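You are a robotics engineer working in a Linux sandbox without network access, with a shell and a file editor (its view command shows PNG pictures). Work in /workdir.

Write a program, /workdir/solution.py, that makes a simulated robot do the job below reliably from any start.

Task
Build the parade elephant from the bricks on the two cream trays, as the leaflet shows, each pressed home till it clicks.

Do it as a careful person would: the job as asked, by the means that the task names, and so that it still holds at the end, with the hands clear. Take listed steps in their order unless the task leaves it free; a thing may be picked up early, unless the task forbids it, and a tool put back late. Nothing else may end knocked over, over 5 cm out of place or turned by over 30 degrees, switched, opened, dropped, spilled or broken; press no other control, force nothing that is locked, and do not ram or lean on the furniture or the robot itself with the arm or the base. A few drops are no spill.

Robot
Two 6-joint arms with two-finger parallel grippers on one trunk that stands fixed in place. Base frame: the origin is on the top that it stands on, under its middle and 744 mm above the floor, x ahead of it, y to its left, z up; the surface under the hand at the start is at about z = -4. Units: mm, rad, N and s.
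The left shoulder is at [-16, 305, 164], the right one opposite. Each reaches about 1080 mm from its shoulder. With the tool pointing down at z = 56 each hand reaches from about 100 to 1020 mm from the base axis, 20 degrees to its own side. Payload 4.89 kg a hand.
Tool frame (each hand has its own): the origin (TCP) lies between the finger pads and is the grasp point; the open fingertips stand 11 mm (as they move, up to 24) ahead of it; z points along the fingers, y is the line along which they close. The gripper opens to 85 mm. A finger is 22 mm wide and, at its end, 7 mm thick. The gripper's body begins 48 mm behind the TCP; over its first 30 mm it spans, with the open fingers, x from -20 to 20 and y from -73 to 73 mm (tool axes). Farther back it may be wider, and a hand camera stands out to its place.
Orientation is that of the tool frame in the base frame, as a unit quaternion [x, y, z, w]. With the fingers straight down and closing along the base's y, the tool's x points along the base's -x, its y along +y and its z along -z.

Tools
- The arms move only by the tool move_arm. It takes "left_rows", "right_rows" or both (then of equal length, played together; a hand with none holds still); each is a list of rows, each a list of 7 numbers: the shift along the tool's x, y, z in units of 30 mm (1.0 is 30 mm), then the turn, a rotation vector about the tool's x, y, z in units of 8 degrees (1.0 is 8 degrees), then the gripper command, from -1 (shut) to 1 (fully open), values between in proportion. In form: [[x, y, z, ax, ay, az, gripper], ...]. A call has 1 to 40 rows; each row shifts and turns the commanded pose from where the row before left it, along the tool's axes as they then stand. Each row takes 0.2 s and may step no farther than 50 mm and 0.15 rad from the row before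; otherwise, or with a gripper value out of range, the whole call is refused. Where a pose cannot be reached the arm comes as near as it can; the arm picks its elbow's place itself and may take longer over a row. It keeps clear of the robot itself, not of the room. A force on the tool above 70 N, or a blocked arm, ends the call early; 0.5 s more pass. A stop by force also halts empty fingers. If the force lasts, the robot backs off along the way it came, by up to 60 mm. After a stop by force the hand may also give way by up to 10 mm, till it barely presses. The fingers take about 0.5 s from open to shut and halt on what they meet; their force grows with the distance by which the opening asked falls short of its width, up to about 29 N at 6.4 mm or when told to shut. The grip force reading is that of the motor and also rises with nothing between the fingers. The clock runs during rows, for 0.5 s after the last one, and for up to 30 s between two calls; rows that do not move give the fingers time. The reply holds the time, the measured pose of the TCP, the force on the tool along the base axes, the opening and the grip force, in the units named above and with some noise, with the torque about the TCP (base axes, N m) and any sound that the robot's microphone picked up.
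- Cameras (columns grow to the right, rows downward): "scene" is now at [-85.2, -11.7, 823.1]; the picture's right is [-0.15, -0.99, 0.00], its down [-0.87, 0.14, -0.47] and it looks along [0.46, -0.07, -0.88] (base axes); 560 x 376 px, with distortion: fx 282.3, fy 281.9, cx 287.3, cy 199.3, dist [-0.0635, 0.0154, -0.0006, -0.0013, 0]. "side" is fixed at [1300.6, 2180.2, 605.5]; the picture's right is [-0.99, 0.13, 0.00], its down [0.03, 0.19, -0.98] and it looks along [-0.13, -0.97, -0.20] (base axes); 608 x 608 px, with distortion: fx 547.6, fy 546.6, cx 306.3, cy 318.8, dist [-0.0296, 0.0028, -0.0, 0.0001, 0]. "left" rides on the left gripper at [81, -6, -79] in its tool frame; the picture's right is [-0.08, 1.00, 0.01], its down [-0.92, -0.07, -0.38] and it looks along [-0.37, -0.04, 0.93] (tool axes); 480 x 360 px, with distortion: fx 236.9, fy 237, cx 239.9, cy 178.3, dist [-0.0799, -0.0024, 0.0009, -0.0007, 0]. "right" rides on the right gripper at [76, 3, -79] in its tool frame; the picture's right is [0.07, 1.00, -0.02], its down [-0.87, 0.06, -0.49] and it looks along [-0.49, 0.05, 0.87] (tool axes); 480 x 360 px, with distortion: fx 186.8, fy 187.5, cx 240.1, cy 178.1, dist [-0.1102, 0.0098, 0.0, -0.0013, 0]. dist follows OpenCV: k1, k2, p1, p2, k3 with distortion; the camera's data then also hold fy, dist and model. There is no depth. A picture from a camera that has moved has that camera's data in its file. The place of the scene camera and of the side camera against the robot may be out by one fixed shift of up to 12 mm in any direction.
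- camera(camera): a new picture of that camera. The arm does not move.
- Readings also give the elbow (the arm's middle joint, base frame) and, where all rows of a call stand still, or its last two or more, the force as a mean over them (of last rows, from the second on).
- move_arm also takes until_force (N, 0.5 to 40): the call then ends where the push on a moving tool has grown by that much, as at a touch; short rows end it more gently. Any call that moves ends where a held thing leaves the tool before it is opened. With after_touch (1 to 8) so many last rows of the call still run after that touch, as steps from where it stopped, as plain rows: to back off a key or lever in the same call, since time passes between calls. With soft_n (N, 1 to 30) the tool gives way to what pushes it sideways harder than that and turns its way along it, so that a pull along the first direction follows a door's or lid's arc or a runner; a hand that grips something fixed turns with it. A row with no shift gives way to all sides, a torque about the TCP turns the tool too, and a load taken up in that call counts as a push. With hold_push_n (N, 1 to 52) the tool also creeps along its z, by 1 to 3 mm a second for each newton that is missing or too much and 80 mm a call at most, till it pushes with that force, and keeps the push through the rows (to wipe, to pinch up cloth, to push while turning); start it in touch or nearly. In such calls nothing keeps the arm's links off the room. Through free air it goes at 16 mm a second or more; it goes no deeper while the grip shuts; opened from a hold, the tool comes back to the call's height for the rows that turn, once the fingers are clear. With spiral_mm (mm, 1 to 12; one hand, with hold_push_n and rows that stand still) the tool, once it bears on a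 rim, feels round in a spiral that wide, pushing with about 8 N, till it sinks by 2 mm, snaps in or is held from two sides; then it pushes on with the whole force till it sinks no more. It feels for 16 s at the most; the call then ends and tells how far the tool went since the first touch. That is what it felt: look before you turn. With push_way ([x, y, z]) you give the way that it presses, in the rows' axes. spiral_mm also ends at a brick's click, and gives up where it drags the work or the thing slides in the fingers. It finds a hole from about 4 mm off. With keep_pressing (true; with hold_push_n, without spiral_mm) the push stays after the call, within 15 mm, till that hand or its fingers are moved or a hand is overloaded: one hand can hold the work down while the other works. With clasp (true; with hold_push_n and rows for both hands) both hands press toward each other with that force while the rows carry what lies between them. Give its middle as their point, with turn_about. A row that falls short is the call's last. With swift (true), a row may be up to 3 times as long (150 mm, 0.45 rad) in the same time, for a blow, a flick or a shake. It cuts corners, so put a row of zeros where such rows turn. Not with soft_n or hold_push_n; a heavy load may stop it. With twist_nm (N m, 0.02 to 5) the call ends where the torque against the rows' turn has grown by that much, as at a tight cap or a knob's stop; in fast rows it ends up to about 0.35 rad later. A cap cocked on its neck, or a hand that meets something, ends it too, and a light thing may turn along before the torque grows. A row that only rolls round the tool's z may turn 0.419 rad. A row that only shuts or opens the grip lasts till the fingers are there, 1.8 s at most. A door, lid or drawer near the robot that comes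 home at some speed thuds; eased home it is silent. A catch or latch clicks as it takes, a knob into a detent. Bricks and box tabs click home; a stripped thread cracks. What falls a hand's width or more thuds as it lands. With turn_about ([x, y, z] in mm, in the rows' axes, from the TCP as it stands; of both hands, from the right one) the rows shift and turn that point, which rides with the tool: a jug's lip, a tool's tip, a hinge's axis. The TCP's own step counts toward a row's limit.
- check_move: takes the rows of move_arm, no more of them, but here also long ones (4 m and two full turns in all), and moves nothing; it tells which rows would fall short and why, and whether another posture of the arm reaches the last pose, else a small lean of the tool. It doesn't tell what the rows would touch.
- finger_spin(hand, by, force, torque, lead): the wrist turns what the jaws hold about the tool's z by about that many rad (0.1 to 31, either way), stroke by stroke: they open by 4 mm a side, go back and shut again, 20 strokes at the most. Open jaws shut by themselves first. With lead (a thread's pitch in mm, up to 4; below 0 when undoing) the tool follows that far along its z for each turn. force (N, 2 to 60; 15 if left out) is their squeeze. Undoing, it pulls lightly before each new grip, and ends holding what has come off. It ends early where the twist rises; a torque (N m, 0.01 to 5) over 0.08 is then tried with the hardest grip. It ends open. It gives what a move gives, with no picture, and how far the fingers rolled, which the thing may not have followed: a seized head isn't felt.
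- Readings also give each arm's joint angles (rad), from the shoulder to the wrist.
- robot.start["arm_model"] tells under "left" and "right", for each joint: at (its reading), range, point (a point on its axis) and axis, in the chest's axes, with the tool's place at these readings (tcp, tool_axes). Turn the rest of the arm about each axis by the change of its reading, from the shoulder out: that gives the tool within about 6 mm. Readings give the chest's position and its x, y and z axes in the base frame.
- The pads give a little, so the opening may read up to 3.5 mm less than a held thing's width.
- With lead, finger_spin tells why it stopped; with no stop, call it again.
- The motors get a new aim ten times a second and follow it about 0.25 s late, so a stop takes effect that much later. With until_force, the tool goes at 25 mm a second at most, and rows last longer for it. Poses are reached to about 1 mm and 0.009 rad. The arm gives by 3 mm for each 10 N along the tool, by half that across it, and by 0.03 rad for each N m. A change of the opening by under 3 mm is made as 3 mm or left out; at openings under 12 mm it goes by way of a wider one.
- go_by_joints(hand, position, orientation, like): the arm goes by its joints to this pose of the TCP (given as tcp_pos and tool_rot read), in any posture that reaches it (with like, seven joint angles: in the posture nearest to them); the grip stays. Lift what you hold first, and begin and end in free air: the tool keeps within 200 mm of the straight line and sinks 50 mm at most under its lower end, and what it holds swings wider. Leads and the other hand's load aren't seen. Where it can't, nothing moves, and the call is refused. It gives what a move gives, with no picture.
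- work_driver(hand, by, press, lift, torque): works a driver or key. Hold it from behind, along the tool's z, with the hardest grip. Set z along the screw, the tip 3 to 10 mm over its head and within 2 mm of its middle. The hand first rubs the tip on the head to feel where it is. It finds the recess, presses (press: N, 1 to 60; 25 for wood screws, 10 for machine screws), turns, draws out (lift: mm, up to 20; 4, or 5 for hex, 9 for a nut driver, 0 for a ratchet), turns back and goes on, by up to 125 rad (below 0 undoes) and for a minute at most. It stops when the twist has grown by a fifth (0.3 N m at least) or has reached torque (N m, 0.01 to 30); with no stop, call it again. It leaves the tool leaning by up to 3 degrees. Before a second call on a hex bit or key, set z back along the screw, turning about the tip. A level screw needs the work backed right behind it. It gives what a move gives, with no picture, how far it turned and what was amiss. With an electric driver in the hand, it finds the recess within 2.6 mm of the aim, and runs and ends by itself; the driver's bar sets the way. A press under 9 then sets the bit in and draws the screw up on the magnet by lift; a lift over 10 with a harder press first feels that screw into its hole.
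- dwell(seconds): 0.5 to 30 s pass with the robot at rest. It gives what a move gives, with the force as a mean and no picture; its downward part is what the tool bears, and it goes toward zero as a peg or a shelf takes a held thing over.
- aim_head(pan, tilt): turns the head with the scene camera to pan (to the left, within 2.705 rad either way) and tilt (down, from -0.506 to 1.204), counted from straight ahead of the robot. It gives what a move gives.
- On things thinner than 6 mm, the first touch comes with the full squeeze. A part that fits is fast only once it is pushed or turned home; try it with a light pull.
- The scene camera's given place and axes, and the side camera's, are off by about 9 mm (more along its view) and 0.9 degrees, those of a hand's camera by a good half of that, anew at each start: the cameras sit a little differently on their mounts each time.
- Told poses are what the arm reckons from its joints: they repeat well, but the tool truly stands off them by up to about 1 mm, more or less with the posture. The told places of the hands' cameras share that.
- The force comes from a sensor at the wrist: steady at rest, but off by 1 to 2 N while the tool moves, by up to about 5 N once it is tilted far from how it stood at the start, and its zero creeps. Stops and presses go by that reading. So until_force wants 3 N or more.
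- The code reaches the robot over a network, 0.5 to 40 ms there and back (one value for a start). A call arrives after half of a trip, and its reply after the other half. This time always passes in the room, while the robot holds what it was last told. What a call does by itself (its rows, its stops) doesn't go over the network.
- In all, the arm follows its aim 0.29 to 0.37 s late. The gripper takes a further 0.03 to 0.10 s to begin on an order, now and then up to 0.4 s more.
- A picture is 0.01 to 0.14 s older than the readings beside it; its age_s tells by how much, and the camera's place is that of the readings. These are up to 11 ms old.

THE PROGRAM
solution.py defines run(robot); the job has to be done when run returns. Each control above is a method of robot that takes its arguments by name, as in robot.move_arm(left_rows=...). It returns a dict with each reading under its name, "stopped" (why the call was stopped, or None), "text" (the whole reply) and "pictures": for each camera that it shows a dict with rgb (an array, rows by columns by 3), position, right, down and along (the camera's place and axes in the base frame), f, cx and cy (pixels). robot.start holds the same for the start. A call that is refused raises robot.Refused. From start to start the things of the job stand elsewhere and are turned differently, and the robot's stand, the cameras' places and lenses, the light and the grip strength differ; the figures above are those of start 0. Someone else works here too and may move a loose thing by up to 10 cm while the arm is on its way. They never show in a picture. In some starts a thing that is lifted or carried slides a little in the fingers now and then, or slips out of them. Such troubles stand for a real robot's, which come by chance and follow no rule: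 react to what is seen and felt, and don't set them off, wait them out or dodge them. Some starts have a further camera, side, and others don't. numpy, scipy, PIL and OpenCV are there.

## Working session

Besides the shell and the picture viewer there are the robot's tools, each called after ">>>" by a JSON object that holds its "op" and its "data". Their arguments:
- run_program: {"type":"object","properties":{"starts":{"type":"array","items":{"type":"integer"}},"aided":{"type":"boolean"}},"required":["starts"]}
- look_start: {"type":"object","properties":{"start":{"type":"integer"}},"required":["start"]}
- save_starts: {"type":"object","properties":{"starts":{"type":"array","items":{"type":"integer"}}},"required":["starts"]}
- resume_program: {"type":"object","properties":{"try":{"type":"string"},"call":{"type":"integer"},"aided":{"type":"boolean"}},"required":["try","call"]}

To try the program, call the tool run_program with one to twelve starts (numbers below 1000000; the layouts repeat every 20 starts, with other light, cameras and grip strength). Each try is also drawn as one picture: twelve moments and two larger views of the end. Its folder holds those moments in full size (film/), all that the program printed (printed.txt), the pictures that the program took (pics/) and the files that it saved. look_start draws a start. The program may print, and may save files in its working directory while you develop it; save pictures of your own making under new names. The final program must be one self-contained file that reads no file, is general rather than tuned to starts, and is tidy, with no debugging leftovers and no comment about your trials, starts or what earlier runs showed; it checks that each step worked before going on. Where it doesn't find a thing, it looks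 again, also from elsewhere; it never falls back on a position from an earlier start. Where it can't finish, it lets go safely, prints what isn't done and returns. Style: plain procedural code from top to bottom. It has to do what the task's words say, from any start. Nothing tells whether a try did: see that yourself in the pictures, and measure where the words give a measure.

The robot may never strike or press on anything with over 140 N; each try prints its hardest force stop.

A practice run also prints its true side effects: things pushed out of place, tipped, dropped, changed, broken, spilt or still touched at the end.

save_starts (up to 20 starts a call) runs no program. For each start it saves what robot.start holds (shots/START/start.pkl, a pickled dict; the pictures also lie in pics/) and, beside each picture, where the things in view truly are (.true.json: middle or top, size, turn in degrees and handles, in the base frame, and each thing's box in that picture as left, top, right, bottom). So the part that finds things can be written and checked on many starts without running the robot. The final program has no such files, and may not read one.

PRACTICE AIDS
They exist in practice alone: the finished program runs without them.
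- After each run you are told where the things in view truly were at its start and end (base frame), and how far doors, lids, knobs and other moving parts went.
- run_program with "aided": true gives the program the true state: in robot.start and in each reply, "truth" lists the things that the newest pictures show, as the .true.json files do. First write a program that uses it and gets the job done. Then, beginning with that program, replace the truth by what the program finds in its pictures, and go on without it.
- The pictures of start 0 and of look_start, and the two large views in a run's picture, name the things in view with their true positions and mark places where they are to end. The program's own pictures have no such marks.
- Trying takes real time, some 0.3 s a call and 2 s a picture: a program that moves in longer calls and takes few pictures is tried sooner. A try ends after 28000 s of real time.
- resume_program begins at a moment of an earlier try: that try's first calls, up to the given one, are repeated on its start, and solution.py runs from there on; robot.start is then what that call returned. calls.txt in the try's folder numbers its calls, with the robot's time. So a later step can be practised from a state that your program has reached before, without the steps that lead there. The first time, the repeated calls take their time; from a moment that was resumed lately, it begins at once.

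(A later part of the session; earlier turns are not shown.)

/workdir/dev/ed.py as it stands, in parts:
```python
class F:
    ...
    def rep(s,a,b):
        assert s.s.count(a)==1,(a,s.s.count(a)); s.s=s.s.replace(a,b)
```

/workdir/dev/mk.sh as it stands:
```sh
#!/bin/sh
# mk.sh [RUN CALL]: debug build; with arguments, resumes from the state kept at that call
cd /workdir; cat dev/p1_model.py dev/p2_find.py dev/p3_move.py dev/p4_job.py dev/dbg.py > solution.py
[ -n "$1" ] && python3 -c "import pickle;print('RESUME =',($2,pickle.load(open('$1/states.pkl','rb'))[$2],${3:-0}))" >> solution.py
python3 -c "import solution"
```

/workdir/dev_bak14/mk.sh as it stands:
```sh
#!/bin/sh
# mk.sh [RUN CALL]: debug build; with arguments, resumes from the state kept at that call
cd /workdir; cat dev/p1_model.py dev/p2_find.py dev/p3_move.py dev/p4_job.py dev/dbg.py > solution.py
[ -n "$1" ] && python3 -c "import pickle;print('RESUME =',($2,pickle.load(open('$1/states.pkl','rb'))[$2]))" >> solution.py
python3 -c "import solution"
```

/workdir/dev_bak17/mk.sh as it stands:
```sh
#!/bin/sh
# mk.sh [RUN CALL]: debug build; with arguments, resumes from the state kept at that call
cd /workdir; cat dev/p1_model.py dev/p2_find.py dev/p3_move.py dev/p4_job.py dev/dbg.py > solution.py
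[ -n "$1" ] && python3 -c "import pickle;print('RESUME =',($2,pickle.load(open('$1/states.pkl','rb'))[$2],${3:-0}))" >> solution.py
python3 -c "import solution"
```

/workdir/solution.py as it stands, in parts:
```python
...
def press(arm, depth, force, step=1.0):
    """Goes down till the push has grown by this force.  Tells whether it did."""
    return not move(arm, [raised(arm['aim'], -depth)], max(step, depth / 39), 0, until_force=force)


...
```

```bash
cd /workdir; sed -n 301,700p dev/p4_job.py
```

```text
        seen, likeness = fit([look(arm)], [(part['kind'], inv(spot) @ part['pose'])], spot)
        tag('pre')
        say('  pre', six(inv(spot) @ seen), likeness)
        if likeness > 0.45 and norm((seen - spot)[:3, 3]) < 3 and not press(arm, 25, 5, 3):
            move(arm, [arm['aim']], rest=0)
            set_grip(arm, 0)
            x, _, z = apply(inv(arm['tool']) @ seen @ inv(spot), grasp['tool'][:3, 3])
            held = frame((x, 0, z)) @ grasp['held']
            arm['load'] = {'kind': part['kind'], 'width': grasp['width'], 'pose': held, 'gripped': held}
            say('  gripped', arm['width'], six(inv(grasp['tool']) @ arm['tool']))
            if not still_held(arm):
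                set_grip(arm, grasp['opening'])
        else:
            say('  NOT TAKEN', six(inv(grasp['tool']) @ arm['tool']))
    back_off(arm, raised(arm['aim'], 40))
    if still_held(arm):
        scene['loose'] = [other for other in scene['loose'] if other is not part]
    return grasp


def slide_free(scene, arm, part):
    """Slides a part away from what hems it in, with the fingertips on its studs."""
    kind, points = part['kind'], obstacles(scene, part)
    solid = [planes_of(with_studs(kind))]

    def room_along(shift):
        rooms = [room_round(solid, frame(shift * share) @ part['pose'], points) for share in (0.25, 0.5, 0.75, 1)]
        return min(rooms[-1], 20) + 10 * min(*rooms, 0) - norm(shift) / 20

    shift = max((apply(frame(turn=(0, 0, way)), (far, 0, 0)) for way in range(0, 360, 15) for far in (15, 25, 40)), key=room_along)
    corners = apply(part['pose'], with_studs(kind))
    summit = corners[corners[:, 2] > corners[:, 2].max() - 2].mean(0)
    top = frame(summit + (0, 0, tip_ahead(ON_STUDS)), (0, 0, yaw_of(as_it_lies(part)[0])))
    arm['opening'] = ON_STUDS
    for tool in sorted((top @ hand_pose((0, 0, 0), yaw) for yaw in range(0, 360, 90)), key=lambda tool: abs(heading(tool))):
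        if follow(arm, route(arm, raised(tool, 12), safe_height(scene), [tool, frame(shift) @ tool])):
            say('SLIDE', shift)
            if press(arm, 16, 3.5):
                move(arm, [frame(shift) @ arm['aim']], 3, hold_push_n=5)
                say('  slid', six(inv(frame(shift) @ tool) @ arm['tool']), arm['force'])
                arm['aim'] = arm['tool']
                part['pose'] = frame(shift) @ part['pose']
            back_off(arm, raised(arm['aim'], 30))
            return


def still_held(arm):
    if arm['load'] and not -3.5 < arm['width'] - arm['load']['width'] < 1.5:
        say('LOST', arm['width'])
        arm['load'] = None
    return arm['load'] is not None


def beside_held(arm, view):
    return without(view, [(arm['load']['kind'], view['tool'] @ arm['load']['pose'])]) if arm['load'] else view


def measure_held(scene, arm, view):
    """Measures how the part sits in the fingers: as it was gripped, unless a slip explains the view better."""
    load = arm['load']
    spot, camera = (view['tool'] @ load['pose'])[:3, 3], view['pose'][:2, 3]
    view = without(view, [(kind, pose) for kind, pose in placed(scene['plate'], scene['built'])
                          if pose[2, 3] + KINDS[kind][3] > spot[2] and norm(pose[:2, 3] - camera) < norm(spot[:2] - camera)])
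    middle = view['tool'] @ frame(apply(load['gripped'], (0, 0, KINDS[load['kind']][3] / 2)))
    parts = [(load['kind'], inv(middle) @ view['tool'] @ load['gripped'])]
    pose, likeness = fit([view], parts, middle, (0.3, 5, 0.02, 0.05, 0.1, 0.2))
    say('  held', six(inv(middle) @ pose), likeness)
    for x, z, pitch in SLIPS:
        slipped, score = fit([view], parts, middle @ frame((x, 0, z), (0, pitch, 0)), (5, 5, 5, 0.05, 5, 0.2), (2, 1))
        slip = inv(middle) @ slipped
        say('     slip', six(slip), score)
        if score > max(likeness + (0.04 if slip[2, 3] > 1.5 + abs(slip[0, 3]) else 0.12), 0.5) and (np.abs(slip[:3, 3]) < (10, 2, 12)).all():
            pose, likeness = slipped, score
            load['gripped'] = inv(view['tool']) @ pose @ parts[0][1]
            say('  SLIPPED', six(slip), likeness)
        if likeness > ALIKE:
            break
    load['pose'] = inv(view['tool']) @ pose @ parts[0][1] if likeness > 0.35 else load['gripped']


def let_go(arm):
    set_grip(arm, min(arm['width'] + 8, OPEN))
    arm['load'] = None
    back_off(arm, arm['aim'] @ frame((0, 0, -35)))


def set_down(scene, arm, taker):
    """Puts the held part down, as upright as can be, on a free spot of the taker's tray.  Tells whether the hand is empty."""
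    kind, tray = arm['load']['kind'], scene['trays'][taker['name']]
    lean = best_lean(arm['load']['pose'])[0]
    lying = lean @ arm['load']['pose']
    lowest = np.vstack([apply(lying, with_studs(kind)), apply(lean, np.vstack(gripper_solids(arm['width'])))])[:, 2].min()
    lean = frame((*-middle_of(kind, lying)[:2], -lowest)) @ lean
    points, cells = obstacles(scene), GRID[::8, ::8]
    spots = cells[(tray_depth(tray, cells) > 25) & (norm(cells - taker['base'], axis=-1) > 275)]
    spots = sorted(spots, key=lambda spot: -norm(points[:, :2] - spot, axis=1).min())
    options = []
    for spot, yaw in itertools.product(spots[:25], range(-100, 101, 20)):
        floor = frame((*spot, floor_at(scene, spot)), (0, 0, yaw))
        tool = floor @ lean
        room = min(room_round([planes_of(with_studs(kind))], tool @ arm['load']['pose'], points),
                   room_round(hand_planes(42), floor @ hand_pose((0, 0, 24), 0), points),
                   room_round(hand_planes(arm['load']['width'] + 8), tool, points))
        if leans_safely(arm, tool) and room > 0:
            options.append((abs(yaw) / 30 - min(room, 15), tool))
    for cost, tool in sorted(options, key=lambda option: option[0])[:60]:
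        arrived = follow(arm, route(arm, raised(tool, 20), safe_height(scene) + 10, [tool]))
        if not still_held(arm):
            return True
        if arrived:
            say('set down', six(tool), cost, best_lean(arm['load']['pose'])[1])
            press(arm, 26, 3.5, 1.5)
            say('   at', six(inv(tool) @ arm['tool']))
            pose = tool @ arm['load']['pose']
            scene['loose'].append({'kind': kind, 'pose': pose, 'likeness': ALIKE, 'tries': -1})
            let_go(arm)
            return True
    return False


def put_by(scene, arm, takers):
    """Puts the held part on the tray of the first of these arms that has room for it."""
    if not any(set_down(scene, arm, taker) for taker in takers):
        raise RuntimeError(f"there is no room to put the {arm['load']['kind']} down")


def fetch(scene, kind):
    """Gets a part of this kind into a hand, held so that it can be built in, and gives that arm."""
    def effort(part):
        on_plate = norm((part['pose'] - scene['plate'])[:2, 3]) < 100
        return part['tries'] - 2 * on_plate - (part['likeness'] > 0) / 2 - part['pose'][0, 3] / 2000

    for _ in range(25):
        parts = [part for part in scene['loose'] if kind in ([part['kind']] if part['likeness'] else look_alikes(part['kind']))]
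        if not parts:
            survey(scene)
            continue
        part = min(parts, key=effort)
        part['tries'] += 1
        spot = middle_of(part['kind'], part['pose'])[:2]
        arms = sorted(scene['arms'], key=lambda arm: -tray_depth(scene['trays'][arm['name']], spot))
        arm = arms[part['tries'] % 5 == 4]
        take_turn(scene, arm)
        if not inspect(scene, arm, part):
            scene['false spots'].append(spot)
            survey(scene)
        elif part['kind'] == kind or part['pose'][2, 2] < UPRIGHT:
            grasp = take(scene, arm, part)
            if grasp is None:
                slide_free(scene, arm, part)
            elif arm['load'] and grasp['direct']:
                return arm
            elif arm['load']:
                put_by(scene, arm, sorted(arms, key=lambda other: other is not arm))
    raise RuntimeError(f'no {kind} could be taken')


# ---------------------------------------------------------------- building

# how far above its seat a part stands when it first touches the studs, and when it has gone in
TOUCHING, SUNK = (3.2, 4.7), 2.2
# the shifts from the measured place that are tried, one after the other, till a part goes in
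NUDGES = [(0, 0), (0, 0), (1, 0), (-1, 0), (0, 0.8), (0, -0.8), (2, 0), (-2, 0), (0, 0)]


def track_plate(scene, arm, view):
    """Measures the plate with what is built on it.  Tells whether it lies about where it was thought to be."""
    before = raised(scene['plate'], scene['table'] - scene['plate'][2, 3])
    view = beside_held(arm, view)
    pose, likeness = max((fit([view], scene['built'], before, FLAT, scales) for scales in [(1,), (4, 2, 1)]), key=lambda result: result[1])
    say('  plate', six(inv(before) @ pose)[[0, 1, 5]], likeness)
    if likeness < 0.7 or len(scene['built']) < 4:
        other, score = find_plate([view], scene['built'], scene['table'])
        if score > likeness and (norm((other - pose)[:3, 3]) > 4 or abs(wrap(yaw_of(other) - yaw_of(pose), 180)) > 4):
            say('  ELSEWHERE', six(inv(before) @ other)[[0, 1, 5]], score)
            return False
    moved = norm(apply(pose, shape('base')[0]) - apply(before, shape('base')[0]), axis=1).max()
    if likeness > 0.5 and moved < 8:
        scene['plate'] = pose
    return scene['plate'] is pose


def away_from_neighbours(scene, kind, place):
    """A small shift, in the plate's axes, that keeps a part off the walls beside its place on its way down."""
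    own = apply(place, shape(kind)[0])
    shift = np.zeros(2)
    for other, pose in scene['built']:
        corners = apply(pose, shape(other)[0])
        gaps = np.maximum(corners.min(0) - own.max(0), own.min(0) - corners.max(0))[:2]
        if abs(pose[2, 3] - place[2, 3]) < 1 and gaps.max() < 1:
            shift[gaps.argmax()] = 2 * np.sign((place - pose)[gaps.argmax(), 3])
    return shift


def bearing_spots(scene, kind, place):
    """Where, along its own x, a part rests on those below it."""
    own, spots = shape(kind)[0], set()
    for other, pose in scene['built']:
        corners = apply(inv(place) @ pose, shape(other)[0])
        low, high = np.maximum(corners.min(0), own.min(0)), np.minimum(corners.max(0), own.max(0))
        if abs(corners[:, 2].max()) < 1 and (high - low)[:2].min() > 1:
            spots.add(-6 if KINDS[kind][4] else round((low[0] + high[0]) / 2))
    return sorted(spots)


def seat(scene, arm, place):
    """Sets the held part on its place and presses it in.  Tells whether it is there to be let go of."""
    load, kind = arm['load'], arm['load']['kind']
    places = [place @ frame(turn=(0, 0, turn)) for turn in (0, 180)[:1 + (symmetry(kind) < 360)]]
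    place = min(places, key=lambda place: abs(wrist_angle(arm, scene['plate'] @ place @ inv(load['pose']))[1]))
    clicks, nudges = arm['clicks'], list(NUDGES)

    def over(height, shift=(0, 0)):
        return scene['plate'] @ frame((*shift, height)) @ place @ inv(load['pose'])

    def offsets():
        """How far each corner of the part stands from where it belongs, in the plate's axes."""
        return apply(inv(scene['plate']) @ arm['tool'] @ load['pose'], shape(kind)[0] * (1, 1, 0)) - apply(place, shape(kind)[0] * (1, 1, 0))

    def measure(held_too=True):
        view = look(arm)
        tag('seat', load=dict(load), P=scene['plate'], built=list(scene['built']), place=place, table=scene['table'])
        if still_held(arm) and held_too:
            measure_held(scene, arm, view)
        return still_held(arm) and track_plate(scene, arm, view)

    if not (go(scene, arm, over(40)) and measure() and follow(arm, [over(30, away_from_neighbours(scene, kind, place))], 10)):
        return False
    if press(arm, 19, 6, 3) and offsets()[:, 2].mean() > 14:
        say('  BLOCKED', offsets().mean(0))
        return False
    allowed = 0.8
    while nudges and still_held(arm):
        follow(arm, [raised(arm['aim'], 3), over(9, nudges[0]), over(6.5, nudges[0])], 3)
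        if not press(arm, 10, 4, 0.6):
            return False
        height = offsets()[:, 2].mean()
        say('  touch', offsets().mean(0), arm['clicks'] - clicks, arm['force'])
        if arm['clicks'] == clicks and height > SUNK:
            surprise = np.clip(height, *TOUCHING) - height
            for key in ('pose', 'gripped'):
                load[key] = load[key] @ frame((0, 0, surprise))
            seen = measure(abs(surprise) > 0.5)
            miss = norm(offsets()[:, :2] - nudges[0], axis=1).max()
            say('  miss', miss, offsets().mean(0), seen)
            if seen and miss > allowed and allowed < 1.5:
                allowed += 0.2
                continue
        for force in (17, 24) if place[1, 3] else (24,):
            if arm['clicks'] <= clicks or not place[1, 3]:
                press(arm, 20, force)
        say('  PRESS', kind, nudges[0], offsets().mean(0), arm['clicks'] - clicks, arm['force'])
        if arm['clicks'] > clicks:
            return True
        height = offsets()[:, 2].mean()
        if not measure():
            return False
        say('  seen after', offsets().mean(0))
        if max(height, offsets()[:, 2].mean()) < SUNK:
            return True
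        nudges, allowed = nudges[1:], 0.8
    return still_held(arm)


def press_on_studs(scene, arm, spot, clear, force):
    """Presses with the shut fingertips on a spot given on the plate.  Gives how much higher it was met."""
    top = scene['plate'] @ spot @ frame((0, 0, STUD_HEIGHT + tip_ahead(0)))
    tool = min((top @ hand_pose((0, 0, 0), yaw) for yaw in (0, 180)), key=lambda tool: abs(wrap(heading(tool) - heading(arm['aim']))))
    follow(arm, [raised(tool, clear)] * 3 + [raised(tool, 7)], 10)
    press(arm, 32, force, 1.5)
    height = arm['tool'][2, 3] - tool[2, 3]
    say('  top', spot[:3, 3], force, six(inv(tool) @ arm['tool']), arm['width'], arm['clicks'])
    back_off(arm, raised(arm['aim'], clear - height))
    return height


def press_home(scene, arm, kind, place, clicks):
    """Presses on a part that has not yet clicked, ever harder.  Gives how far it stands too high.

    An ear overhangs and may lever the legs loose; pressing on the far end of the red brick levers them back.
    """
    heights = []
    for shift, force in [(0, 20), (-4, 26), (4, 32), (0, 40), (0, 40)]:
        if arm['clicks'] > clicks or min(heights, default=0) < -SUNK:
            break
        set_grip(arm, 0)
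        if arm['clicks'] == clicks or not place[1, 3]:
            heights = [press_on_studs(scene, arm, place @ frame((x + shift, 0, KINDS[kind][3])), 14, force)
                       for x in bearing_spots(scene, kind, place)]
        for force in (20, 26, 32):
            if arm['clicks'] < clicks and place[1, 3]:
                end = frame((dict(scene['built'])['red 2x4'][0, 3], -26 * np.sign(place[1, 3]), place[2, 3]), turn_of(place))
                press_on_studs(scene, arm, end, 14 + BRICK, force)
    return 0.0 if arm['clicks'] > clicks else np.mean(heights or [0.0])


def build_in(scene, kind, place):
    """Fetches a part and presses it home on its place.  Tells whether it clicked."""
    for _ in range(8):
        arm = fetch(scene, kind)
        clicks, seated = arm['clicks'], seat(scene, arm, place)
        for _ in range(3):
            if not seated and still_held(arm):
                seek_plate(scene, arm)
                seated = still_held(arm) and seat(scene, arm, place)
        if seated:
            move(arm, [raised(arm['aim'], -1.5)], rest=0)
            let_go(arm)
            if abs(press_home(scene, arm, kind, place, clicks)) < SUNK:
                scene['built'].append((kind, place))
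                return arm['clicks'] > clicks
        if still_held(arm):
            put_by(scene, arm, sorted(scene['arms'], key=lambda other: other is arm))
            continue
        spot = arm['tool'][:2, 3]
        below = {'kind': kind, 'pose': frame((*spot, floor_at(scene, spot)), (0, 0, heading(arm['tool']))), 'likeness': 0.0, 'tries': 0}
        scene['loose'].append(below)
        if not inspect(scene, arm, below):
            survey(scene)
    raise RuntimeError(f'the {kind} did not go in')


def build(scene):
    """Works through the leaflet and has a last look at the whole."""
    for step, kind, x, y, layer, turn in LEAFLET[len(scene['built']) - 1:]:
        say('=====', step, kind, x, y, layer)
        keep(scene)
        place = frame((x * PITCH, y * PITCH, KINDS['base'][3] + layer * BRICK), (0, 0, turn))
        if not build_in(scene, kind, place):
            print(f'Step {step}: the {kind} sits on its place, but no click was heard.')
    arm = min(scene['arms'], key=lambda arm: norm((arm['tool'] - scene['plate'])[:2, 3]))
    set_grip(arm, OPEN)
    seek_plate(scene, arm)


def withdraw(scene, arm):
    """Puts down what the hand still holds and takes it clear of the work."""
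    if still_held(arm) and not any(set_down(scene, arm, taker) for taker in scene['arms']):
        press(arm, arm['aim'][2, 3] - scene['table'], 4)
        let_go(arm)
    park(arm)


def run(robot):
    scene = {'arms': [make_arm(robot, 'left'), make_arm(robot, 'right')], 'table': 0.0, 'built': alone('base'),
             'trays': {}, 'loose': [], 'surveys': 0, 'false spots': []}
    try:
        for arm in scene['arms']:
            park(arm)
        for arm in scene['arms']:
            calibrate(scene, arm)
        survey(scene)
        if 'before' in globals(): before(scene)
        build(scene)
        print('The elephant is built.')
    except (RuntimeError, robot.Refused) as trouble:
        say('Error', trouble)
        missing = [f'{kind} (step {step})' for step, kind, *_ in LEAFLET[len(scene['built']) - 1:]]
        print(f"Stopped: {trouble}.  Not done: {', '.join(missing) or 'the last check'}.")
    for arm in sorted(scene['arms'], key=lambda arm: arm['load'] is not None):
        withdraw(scene, arm)
```

```bash
cd /workdir; grep -h "PRESS" runs/018_start12/out.txt | head -30; cat dev/sm.sh dev/odd.sh; cat dev/ed.py
```

```text
[26|101]   PRESS grey 2x2 (0, 0) [-1.15 -1.17  4.31] 0 [0.5 0.  0.8]
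[28|106]   PRESS grey 2x2 (0, 0) [-0.54 -0.27  0.21] 1 [-0.2 -0.2  1.7]
[33|135]   PRESS grey 2x2 (0, 0) [-0.91 -0.46  0.41] 1 [-0.2  0.   0.3]
[37|163]   PRESS grey 2x2 (0, 0) [ 0.93 -0.4   0.2 ] 1 [ 0.3 -0.3  1.1]
[42|194]   PRESS grey 2x2 (0, 0) [-1.16 -0.06  0.02] 1 [-0.1  0.   0.2]
[46|222]   PRESS grey 2x2 (0, 0) [ 0.46 -0.31  0.  ] 1 [ 0.6 -0.3  2.1]
[52|265]   PRESS grey 2x2 (0, 0) [ 0.27 -0.55  0.41] 1 [ 0.3 -0.5  0.7]
[56|293]   PRESS grey 2x2 (0, 0) [ 0.6  -0.57  0.29] 1 [-0.3 -0.2  1.9]
[60|319]   PRESS grey 2x6 (0, 0) [ 0.35 -0.41  0.07] 1 [-0.1 -0.4 -0.2]
[65|353]   PRESS red 2x4 (0, 0) [-0.79 -0.99  0.36] 1 [-0.4 -0.4  1.5]
[69|381]   PRESS grey 2x4 (0, 0) [0.32 0.01 0.39] 1 [0.  0.3 1.3]
[73|410]   PRESS grey slope (0, 0) [-0.42 -0.26  0.42] 1 [1.2 0.6 1.5]
[80|447]   PRESS pink slope (0, 0) [ 0.38 -0.97 -0.2 ] 1 [-0.8  0.   1.7]
[84|475]   PRESS pink slope (0, 0) [0.22 0.26 0.5 ] 1 [0.6 0.2 1.6]
[88|503]   PRESS yellow 2x2 (0, 0) [-0.95 -0.54  0.59] 1 [-0.8 -0.6  1.4]
[94|544]   PRESS grey slope (0, 0) [ 0.19 -0.44  0.4 ] 1 [-0.5 -0.5  1. ]
[98|572]   PRESS orange plate (0, 0) [-0.1  -0.21 -0.21] 1 [0.1 0.1 1. ]
[104|655]   PRESS red plate (0, 0) [ 0.29 -0.3   4.1 ] 0 [-0.2  0.3  1. ]
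[106|660]   PRESS red plate (0, 0) [-0.62 -0.21 -0.4 ] 1 [-0.5  0.   1.3]
#!/bin/sh
# compact summary of a run's out.txt
python3 - "$@" <<'PY'
import sys,re
for d in sys.argv[1:]:
    print('##',d); line=''
    for l in open(d+'/out.txt'):
        m=re.match(r'\[(\d+)\|(\d+)\] +(.*)',l)
        if not m:
            if 'Error' in l: line+=' '+l.strip()[:90]
            continue
        t=m[3]; w=t.split()
        if w[0]=='=====': print(line); line=f'[{m[1]}|{m[2]}] '+' '.join(w[2:])+':'
        elif w[0]=='HEARD': line+=' '+' '.join(w[1:])[:30]
        elif w[0]=='miss': line+=' m'+w[1]
        elif w[0]=='PRESS': line+=' P'
        elif w[0]=='top': line+=' T'
        elif w[0]=='inspect': line+=' i' + ('' if float(w[-1])>0.7 else w[-1])
        elif w[0]=='grasp': line+=' g' if w[-1]=='True' else ' G'
        elif w[0] in('SLIPPED',): line+=' SLIP'+re.sub(r' +',' ',t[8:])[:45]
        elif w[0].isupper() and w[0]!='END' or w[0] in('set','seek'): line+=' '+w[0]
        elif w[0]=='END': line+=' '+t
    print(line[:900])
PY
#!/bin/sh
# only the unusual lines of sm.sh
/workdir/dev/sm.sh "$@" | grep -vE "^\[[0-9|]+\] [a-z0-9 -]+: (i )+(G set i )?g (m[0-9.]+ )+click P( T)*$" | grep -v "^ seek seek SURVEY$"
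class F:
    def __init__(s,n): s.p='/workdir/dev/'+n+'.py'; s.s=open(s.p).read()
    def __enter__(s): return s
    def __exit__(s,t,*a):
        if t is None: open(s.p,'w').write(s.s)
    def between(s,a,b,new):
        i=s.s.index(a); j=s.s.index(b,i) if b else len(s.s); s.s=s.s[:i]+new+s.s[j:]
    def rep(s,a,b):
        assert s.s.count(a)==1,(a,s.s.count(a)); s.s=s.s.replace(a,b)
```

```bash
cd /workdir/dev; cat > /tmp/e.py <<'E'
from ed import F
with F('p4_job') as f:
    f.rep("""        for force in (17, 24) if place[1, 3] else (24,):
            if arm['clicks'] <= clicks or not place[1, 3]:
                press(arm, 20, force)
""","""        for force in (17, 24) if kind == EAR else (24,):
            press(arm, 20, force)
            if arm['clicks'] > clicks:
                break
""")
    f.rep("if arm['clicks'] == clicks or not place[1, 3]:","if arm['clicks'] == clicks or kind != EAR:")
    f.rep("if arm['clicks'] < clicks and place[1, 3]:","if arm['clicks'] < clicks and kind == EAR:")
with F('p1_model') as f:
    f.rep("""    (9, 'orange plate', -1, 0, 5, 90), (9, 'red plate', 2, 0, 5, 0),
]
""","""    (9, 'orange plate', -1, 0, 5, 90), (9, 'red plate', 2, 0, 5, 0),
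]
EAR, BLANKET = 'pink slope', 'red 2x4'
""")
with F('p4_job') as f:
    f.rep("dict(scene['built'])['red 2x4']","dict(scene['built'])[BLANKET]")
E
PYTHONPATH=. python3 /tmp/e.py && ./mk.sh && echo ok; grep -c before ../solution.py; tail -3 ../solution.py
```

```text
ok
7
    except Exception: say(traceback.format_exc()); print(traceback.format_exc()[-600:])
    say('END time', LAST['read']['time'], 'cpu', _time.process_time() - t)
    pickle.dump(LOG, open('log.pkl', 'wb')); pickle.dump(STATES, open('states.pkl', 'wb')); open('out.txt', 'w').write('\n'.join(OUT) + '\n')
```

>>> {"op": "run_program", "data": {"starts": [14,15,16,17,18,24], "aided": true}}

```text
start 14: the program ran to its end; ended at 973 s after 591 calls; force stops 0; side effects: none; picture: runs/022_start14/film.png
truly, at the start (base frame, mm): green base plate middle [390.0, -33.0, 4.0], turned -122.0 degrees; grey two-by-two brick middle [268.0, -412.0, 15.0], turned 115.0 degrees; grey two-by-two brick middle [314.0, -391.0, 15.0], turned -155.0 degrees; grey two-by-two brick middle [211.0, 167.0, 15.0], turned -23.0 degrees; grey two-by-two brick middle [376.0, 277.0, 15.0], turned -94.0 degrees; grey two-by-two brick middle [352.0, 209.0, 15.0], turned 133.0 degrees; grey two-by-two brick middle [399.0, -344.0, 15.0], turned -117.0 degrees; grey two-by-six brick middle [423.0, -231.0, 15.0], turned -124.0 degrees; grey two-by-two brick middle [271.0, 292.0, 15.0], turned 136.0 degrees; red two-by-four brick middle [328.0, 326.0, 15.0], turned 145.0 degrees; grey two-by-two sloped brick middle [366.0, -213.0, 15.0], turned -171.0 degrees; grey two-by-four brick middle [309.0, -207.0, 15.0], turned 96.0 degrees; pink two-by-two sloped brick middle [320.0, 167.0, 15.0], turned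 -8.0 degrees; pink two-by-two sloped brick middle [233.0, -274.0, 15.0], turned -158.0 degrees; grey two-by-two sloped brick middle [255.0, 364.0, 15.0], turned -178.0 degrees; yellow two-by-two brick middle [186.0, 241.0, 15.0], turned 109.0 degrees
truly, at the end (base frame, mm): green base plate middle [393.0, -31.0, 4.0], turned -122.0 degrees; grey two-by-two brick middle [402.0, -17.0, 36.0], turned 148.0 degrees; grey two-by-two brick middle [368.0, -72.0, 36.0], turned -122.0 degrees; grey two-by-two brick middle [427.0, 23.0, 55.0], turned -122.0 degrees; grey two-by-two brick middle [401.0, -17.0, 17.0], turned 148.0 degrees; grey two-by-two brick middle [427.0, 23.0, 17.0], turned -32.0 degrees; grey two-by-two brick middle [368.0, -72.0, 17.0], turned -32.0 degrees; grey two-by-six brick middle [385.0, -45.0, 55.0], turned -122.0 degrees; grey two-by-two brick middle [427.0, 23.0, 36.0], turned 58.0 degrees; red two-by-four brick middle [385.0, -45.0, 75.0], turned 148.0 degrees; grey two-by-two sloped brick middle [427.0, 23.0, 94.0], turned 58.0 degrees; grey two-by-four brick middle [419.0, 10.0, 75.0], turned -122.0 degrees; pink two-by-two sloped brick middle [424.0, -13.0, 94.0], turned -32.0 degrees; pink two-by-two sloped brick middle [397.0, 4.0, 94.0], turned 148.0 degrees; grey two-by-two sloped brick middle [368.0, -72.0, 75.0], turned -122.0 degrees; yellow two-by-two brick middle [385.0, -45.0, 94.0], turned -32.0 degrees
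The elephant is built.

start 15: the program ran to its end; ended at 1016 s after 654 calls; force stops 0; side effects: none; picture: runs/022_start15/film.png
truly, at the start (base frame, mm): green base plate middle [386.0, -71.0, 4.0], turned -46.0 degrees; grey two-by-two brick middle [291.0, -350.0, 15.0], turned 0.0 degrees; grey two-by-two brick middle [456.0, 103.0, 15.0], turned 44.0 degrees; grey two-by-two brick middle [286.0, -244.0, 15.0], turned 74.0 degrees; grey two-by-two brick middle [449.0, 271.0, 15.0], turned -114.0 degrees; grey two-by-two brick middle [347.0, 308.0, 15.0], turned 104.0 degrees; grey two-by-two brick middle [465.0, -422.0, 15.0], turned -8.0 degrees; grey two-by-six brick middle [469.0, -287.0, 15.0], turned 147.0 degrees; grey two-by-two brick middle [155.0, 121.0, 11.0], turned -113.0 degrees; red two-by-four brick middle [362.0, -417.0, 15.0], turned -154.0 degrees; grey two-by-two sloped brick middle [394.0, 131.0, 15.0], turned -117.0 degrees; grey two-by-four brick middle [363.0, 238.0, 15.0], turned 13.0 degrees; pink two-by-two sloped brick middle [280.0, -297.0, 15.0], turned 0.0 degrees; pink two-by-two sloped brick middle [275.0, 200.0, 15.0], turned -11.0 degrees; grey two-by-two sloped brick middle [251.0, 267.0, 15.0], turned -13.0 degrees; yellow two-by-two brick middle [299.0, -440.0, 15.0], turned -95.0 degrees
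truly, at the end (base frame, mm): green base plate middle [385.0, -71.0, 4.0], turned -48.0 degrees; grey two-by-two brick middle [375.0, -59.0, 36.0], turned -47.0 degrees; grey two-by-two brick middle [375.0, -59.0, 17.0], turned -48.0 degrees; grey two-by-two brick middle [342.0, -24.0, 36.0], turned 43.0 degrees; grey two-by-two brick middle [342.0, -24.0, 17.0], turned -138.0 degrees; grey two-by-two brick middle [418.0, -106.0, 36.0], turned 42.0 degrees; grey two-by-two brick middle [418.0, -106.0, 17.0], turned -47.0 degrees; grey two-by-six brick middle [396.0, -83.0, 55.0], turned 132.0 degrees; grey two-by-two brick middle [342.0, -24.0, 55.0], turned -138.0 degrees; red two-by-four brick middle [396.0, -83.0, 75.0], turned -138.0 degrees; grey two-by-two sloped brick middle [418.0, -106.0, 75.0], turned -47.0 degrees; grey two-by-four brick middle [353.0, -35.0, 75.0], turned -47.0 degrees; pink two-by-two sloped brick middle [376.0, -36.0, 94.0], turned 43.0 degrees; pink two-by-two sloped brick middle [352.0, -58.0, 94.0], turned -138.0 degrees; grey two-by-two sloped brick middle [342.0, -24.0, 94.0], turned 132.0 degrees; yellow two-by-two brick middle [397.0, -82.0, 94.0], turned -137.0 degrees
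The elephant is built.

start 16: the program ran to its end; ended at 958 s after 613 calls; force stops 0; side effects: none; picture: runs/022_start16/film.png
truly, at the start (base frame, mm): green base plate middle [280.0, -58.0, -4.0], turned -55.0 degrees; grey two-by-two brick middle [280.0, 120.0, 6.0], turned -94.0 degrees; grey two-by-two brick middle [365.0, 110.0, 6.0], turned 81.0 degrees; grey two-by-two brick middle [388.0, -306.0, 6.0], turned -98.0 degrees; grey two-by-two brick middle [217.0, 285.0, 6.0], turned 177.0 degrees; grey two-by-two brick middle [300.0, -437.0, 6.0], turned -125.0 degrees; grey two-by-two brick middle [364.0, -427.0, 6.0], turned -18.0 degrees; grey two-by-six brick middle [422.0, -237.0, 6.0], turned -52.0 degrees; grey two-by-two brick middle [96.0, 105.0, 2.0], turned -134.0 degrees; red two-by-four brick middle [339.0, -230.0, 6.0], turned 97.0 degrees; grey two-by-two sloped brick middle [310.0, 241.0, 6.0], turned 132.0 degrees; grey two-by-four brick middle [378.0, 232.0, 6.0], turned -124.0 degrees; pink two-by-two sloped brick middle [335.0, 312.0, 6.0], turned 96.0 degrees; pink two-by-two sloped brick middle [278.0, -254.0, 6.0], turned 137.0 degrees; grey two-by-two sloped brick middle [414.0, -424.0, 6.0], turned 91.0 degrees; yellow two-by-two brick middle [257.0, 236.0, 6.0], turned 35.0 degrees
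truly, at the end (base frame, mm): green base plate middle [283.0, -57.0, -4.0], turned -54.0 degrees; grey two-by-two brick middle [274.0, -44.0, 28.0], turned -144.0 degrees; grey two-by-two brick middle [312.0, -96.0, 28.0], turned -54.0 degrees; grey two-by-two brick middle [245.0, -5.0, 9.0], turned 36.0 degrees; grey two-by-two brick middle [246.0, -5.0, 28.0], turned 126.0 degrees; grey two-by-two brick middle [274.0, -44.0, 9.0], turned -54.0 degrees; grey two-by-two brick middle [312.0, -96.0, 9.0], turned 126.0 degrees; grey two-by-six brick middle [293.0, -70.0, 47.0], turned 126.0 degrees; grey two-by-two brick middle [246.0, -5.0, 47.0], turned -144.0 degrees; red two-by-four brick middle [293.0, -70.0, 66.0], turned -144.0 degrees; grey two-by-two sloped brick middle [246.0, -5.0, 86.0], turned 126.0 degrees; grey two-by-four brick middle [255.0, -18.0, 66.0], turned 126.0 degrees; pink two-by-two sloped brick middle [278.0, -22.0, 86.0], turned 36.0 degrees; pink two-by-two sloped brick middle [252.0, -41.0, 86.0], turned -144.0 degrees; grey two-by-two sloped brick middle [312.0, -96.0, 66.0], turned -54.0 degrees; yellow two-by-two brick middle [293.0, -70.0, 86.0], turned -54.0 degrees
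The elephant is built.

start 17: the program ran to its end; ended at 995 s after 608 calls; force stops 0; side effects: none; picture: runs/022_start17/film.png
truly, at the start (base frame, mm): green base plate middle [281.0, 21.0, -1.0], turned -104.0 degrees; grey two-by-two brick middle [411.0, 252.0, 10.0], turned 3.0 degrees; grey two-by-two brick middle [276.0, -360.0, 10.0], turned 152.0 degrees; grey two-by-two brick middle [377.0, -258.0, 10.0], turned 171.0 degrees; grey two-by-two brick middle [246.0, 391.0, 10.0], turned -160.0 degrees; grey two-by-two brick middle [266.0, -282.0, 10.0], turned -4.0 degrees; grey two-by-two brick middle [411.0, 408.0, 10.0], turned 119.0 degrees; grey two-by-six brick middle [412.0, -172.0, 10.0], turned 28.0 degrees; grey two-by-two brick middle [51.0, 168.0, 6.0], turned -6.0 degrees; red two-by-four brick middle [359.0, 319.0, 10.0], turned -83.0 degrees; grey two-by-two sloped brick middle [254.0, 237.0, 10.0], turned -148.0 degrees; grey two-by-four brick middle [384.0, -343.0, 10.0], turned 6.0 degrees; pink two-by-two sloped brick middle [282.0, 307.0, 10.0], turned -103.0 degrees; pink two-by-two sloped brick middle [244.0, -201.0, 10.0], turned 85.0 degrees; grey two-by-two sloped brick middle [306.0, -194.0, 10.0], turned 159.0 degrees; yellow two-by-two brick middle [414.0, 350.0, 10.0], turned -94.0 degrees
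truly, at the end (base frame, mm): green base plate middle [278.0, 20.0, -1.0], turned -107.0 degrees; grey two-by-two brick middle [282.0, 35.0, 12.0], turned -107.0 degrees; grey two-by-two brick middle [264.0, -26.0, 31.0], turned 163.0 degrees; grey two-by-two brick middle [296.0, 81.0, 12.0], turned -107.0 degrees; grey two-by-two brick middle [296.0, 81.0, 31.0], turned -17.0 degrees; grey two-by-two brick middle [282.0, 35.0, 31.0], turned 73.0 degrees; grey two-by-two brick middle [263.0, -26.0, 12.0], turned -17.0 degrees; grey two-by-six brick middle [273.0, 5.0, 50.0], turned 73.0 degrees; grey two-by-two brick middle [297.0, 81.0, 50.0], turned -107.0 degrees; red two-by-four brick middle [273.0, 5.0, 70.0], turned -17.0 degrees; grey two-by-two sloped brick middle [297.0, 81.0, 89.0], turned 73.0 degrees; grey two-by-four brick middle [292.0, 66.0, 70.0], turned 73.0 degrees; pink two-by-two sloped brick middle [303.0, 46.0, 89.0], turned -17.0 degrees; pink two-by-two sloped brick middle [272.0, 55.0, 89.0], turned 163.0 degrees; grey two-by-two sloped brick middle [264.0, -26.0, 70.0], turned -107.0 degrees; yellow two-by-two brick middle [273.0, 5.0, 89.0], turned 163.0 degrees
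Step 6: the grey slope sits on its place, but no click was heard.
The elephant is built.

start 18: the program ran to its end; ended at 1089 s after 799 calls; force stops 0; side effects: none; picture: runs/022_start18/film.png
truly, at the start (base frame, mm): green base plate middle [270.0, -9.0, 3.0], turned 139.0 degrees; grey two-by-two brick middle [315.0, 147.0, 13.0], turned -158.0 degrees; grey two-by-two brick middle [198.0, -197.0, 13.0], turned 85.0 degrees; grey two-by-two brick middle [283.0, -398.0, 13.0], turned 154.0 degrees; grey two-by-two brick middle [230.0, 160.0, 13.0], turned -16.0 degrees; grey two-by-two brick middle [176.0, -381.0, 13.0], turned -41.0 degrees; grey two-by-two brick middle [388.0, -177.0, 13.0], turned -10.0 degrees; grey two-by-six brick middle [306.0, -198.0, 13.0], turned 86.0 degrees; grey two-by-two brick middle [54.0, 166.0, 9.0], turned 24.0 degrees; red two-by-four brick middle [341.0, 355.0, 13.0], turned 78.0 degrees; grey two-by-two sloped brick middle [394.0, 321.0, 13.0], turned 26.0 degrees; grey two-by-four brick middle [357.0, -337.0, 13.0], turned 21.0 degrees; pink two-by-two sloped brick middle [240.0, 297.0, 13.0], turned -72.0 degrees; pink two-by-two sloped brick middle [399.0, 146.0, 13.0], turned -138.0 degrees; grey two-by-two sloped brick middle [178.0, -284.0, 13.0], turned 150.0 degrees; yellow two-by-two brick middle [260.0, 360.0, 13.0], turned -99.0 degrees
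truly, at the end (base frame, mm): green base plate middle [276.0, -9.0, 3.0], turned 139.0 degrees; grey two-by-two brick middle [264.0, 1.0, 16.0], turned -131.0 degrees; grey two-by-two brick middle [264.0, 2.0, 35.0], turned 49.0 degrees; grey two-by-two brick middle [228.0, 33.0, 16.0], turned -131.0 degrees; grey two-by-two brick middle [313.0, -41.0, 35.0], turned -41.0 degrees; grey two-by-two brick middle [228.0, 33.0, 35.0], turned 49.0 degrees; grey two-by-two brick middle [313.0, -41.0, 16.0], turned -131.0 degrees; grey two-by-six brick middle [289.0, -19.0, 54.0], turned -41.0 degrees; grey two-by-two brick middle [228.0, 33.0, 54.0], turned -41.0 degrees; red two-by-four brick middle [289.0, -19.0, 73.0], turned -131.0 degrees; grey two-by-two sloped brick middle [313.0, -40.0, 73.0], turned -41.0 degrees; grey two-by-four brick middle [241.0, 23.0, 73.0], turned 139.0 degrees; pink two-by-two sloped brick middle [242.0, 0.0, 92.0], turned -131.0 degrees; pink two-by-two sloped brick middle [263.0, 24.0, 92.0], turned 49.0 degrees; grey two-by-two sloped brick middle [229.0, 33.0, 92.0], turned 139.0 degrees; yellow two-by-two brick middle [289.0, -19.0, 92.0], turned -131.0 degrees
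The elephant is built.

start 24: the program ran to its end; ended at 820 s after 514 calls; force stops 0; side effects: none; picture: runs/022_start24/film.png
truly, at the start (base frame, mm): green base plate middle [380.0, 28.0, 2.0], turned 27.0 degrees; grey two-by-two brick middle [401.0, -209.0, 12.0], turned 87.0 degrees; grey two-by-two brick middle [430.0, -131.0, 12.0], turned 33.0 degrees; grey two-by-two brick middle [472.0, 357.0, 12.0], turned 142.0 degrees; grey two-by-two brick middle [456.0, 309.0, 12.0], turned 156.0 degrees; grey two-by-two brick middle [306.0, 402.0, 12.0], turned -106.0 degrees; grey two-by-two brick middle [280.0, -186.0, 12.0], turned -108.0 degrees; grey two-by-six brick middle [368.0, -131.0, 12.0], turned 92.0 degrees; grey two-by-two brick middle [197.0, 162.0, 8.0], turned -87.0 degrees; red two-by-four brick middle [319.0, -127.0, 12.0], turned -90.0 degrees; grey two-by-two sloped brick middle [393.0, 239.0, 12.0], turned 62.0 degrees; grey two-by-four brick middle [456.0, 214.0, 12.0], turned -93.0 degrees; pink two-by-two sloped brick middle [262.0, -309.0, 12.0], turned -177.0 degrees; pink two-by-two sloped brick middle [421.0, 391.0, 12.0], turned 79.0 degrees; grey two-by-two sloped brick middle [346.0, 301.0, 12.0], turned -24.0 degrees; yellow two-by-two brick middle [253.0, -139.0, 12.0], turned 11.0 degrees
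truly, at the end (base frame, mm): green base plate middle [384.0, 28.0, 2.0], turned 27.0 degrees; grey two-by-two brick middle [342.0, 6.0, 34.0], turned 117.0 degrees; grey two-by-two brick middle [441.0, 58.0, 14.0], turned 27.0 degrees; grey two-by-two brick middle [342.0, 6.0, 14.0], turned 117.0 degrees; grey two-by-two brick middle [398.0, 36.0, 14.0], turned -153.0 degrees; grey two-by-two brick middle [398.0, 36.0, 34.0], turned -63.0 degrees; grey two-by-two brick middle [441.0, 58.0, 34.0], turned -153.0 degrees; grey two-by-six brick middle [370.0, 21.0, 53.0], turned -153.0 degrees; grey two-by-two brick middle [441.0, 58.0, 53.0], turned -63.0 degrees; red two-by-four brick middle [370.0, 21.0, 72.0], turned -63.0 degrees; grey two-by-two sloped brick middle [342.0, 6.0, 72.0], turned -152.0 degrees; grey two-by-four brick middle [427.0, 51.0, 72.0], turned -153.0 degrees; pink two-by-two sloped brick middle [405.0, 57.0, 91.0], turned 118.0 degrees; pink two-by-two sloped brick middle [420.0, 29.0, 91.0], turned -62.0 degrees; grey two-by-two sloped brick middle [441.0, 58.0, 91.0], turned 27.0 degrees; yellow two-by-two brick middle [370.0, 21.0, 91.0], turned 27.0 degrees
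The elephant is built.
```

```bash
cd /workdir; dev/odd.sh runs/022_*; grep -n "=====" runs/022_start17/out.txt | sed -n 11,12p
```

```text
## runs/022_start14
[39|179] grey 2x2 1 0 1: i G set i g m0.72 P m1.10 m0.22 click P
[52|248] grey 2x2 4 0 2: i g m0.56 P m0.17 click P
[66|323] grey 2x4 3 0 3: i g m0.81 m0.85 P m0.34 click P
[83|416] pink slope 2 1 4: i G set i g m0.33 P m0.17 click P
[106|549] red plate 2 0 5: i g m0.25 click P seek seek seek seek seek END time 973.20 cpu 112.83
## runs/022_start15
[67|335] grey slope -3 0 3: i g seek seek seek set i g m0.63 click P
[78|400] pink slope 2 -1 4: i g m0.89 m0.54 P m0.78 P m0.62 P m0.58 P m0.99 m0.52 P click P
[97|481] yellow 2x2 -1 0 4: i g m1.13 m0.42 P m0.14 P m0.62 P m0.20 click P
[108|531] grey slope 4 0 4: i g seek seek m1.98 m2.02 m2.27 m3.30 m3.09 P m2.07 m1.05 m0.91 P m0.70 click P
[131|624] red plate 2 0 5: i g m0.46 click P seek END time 1015.50 cpu 126.17
## runs/022_start16
[76|406] pink slope 2 -1 4: i g m0.88 m0.75 P m1.15 m0.76 click P
[84|442] pink slope 2 1 4: i g NOT i0.29 FALLEN i0.37 SURVEY i g m0.44 click P
[114|583] red plate 2 0 5: i g m0.53 click P seek END time 957.70 cpu 108.43
## runs/022_start17
[70|355] grey slope -3 0 3: i g SLIP[ 0.04 -1.16 3.31 0.01 -0.94 0.58] 0.65 m0.69 P T T T T T
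[83|447] yellow 2x2 -1 0 4: i g NOT i0.18 FALLEN i0.22 SURVEY i g SLIP[ 0.7 0.51 3.01 0.01 0.05 -0.16] 0.74 m0.47 click P
[101|518] grey slope 4 0 4: i g SLIP[ 0.71 0.6 2.51 0. 2.13 -0.14] 0.69 m1.21 m1.09 m1.38 m1.15 click P
[108|549] orange plate -1 0 5: i g m0.60 P m0.66 click P
[114|578] red plate 2 0 5: i g m0.47 click P seek END time 995.10 cpu 104.41
## runs/022_start18
[22|82] grey 2x2 -3 0 0: i i g m1.41 m0.27 P m1.16 m0.84 click P
[58|285] grey 2x2 4 0 2: i g m0.45 P m0.25 click P
[64|314] grey 2x6 -1 0 2: i g m1.06 m1.01 m0.74 P T click T
[116|769] red plate 2 0 5: i g m0.54 click P seek END time 1088.50 cpu 138.91
## runs/022_start24
[44|202] grey 2x2 4 0 1: i g m1.11 m0.85 P m0.40 click P
[94|484] red plate 2 0 5: i g m0.50 click P seek END time 819.70 cpu 86.04
162:[70|355] ===== 6 grey slope -3 0 3
185:[75|398] ===== 7 pink slope 2 -1 4
```

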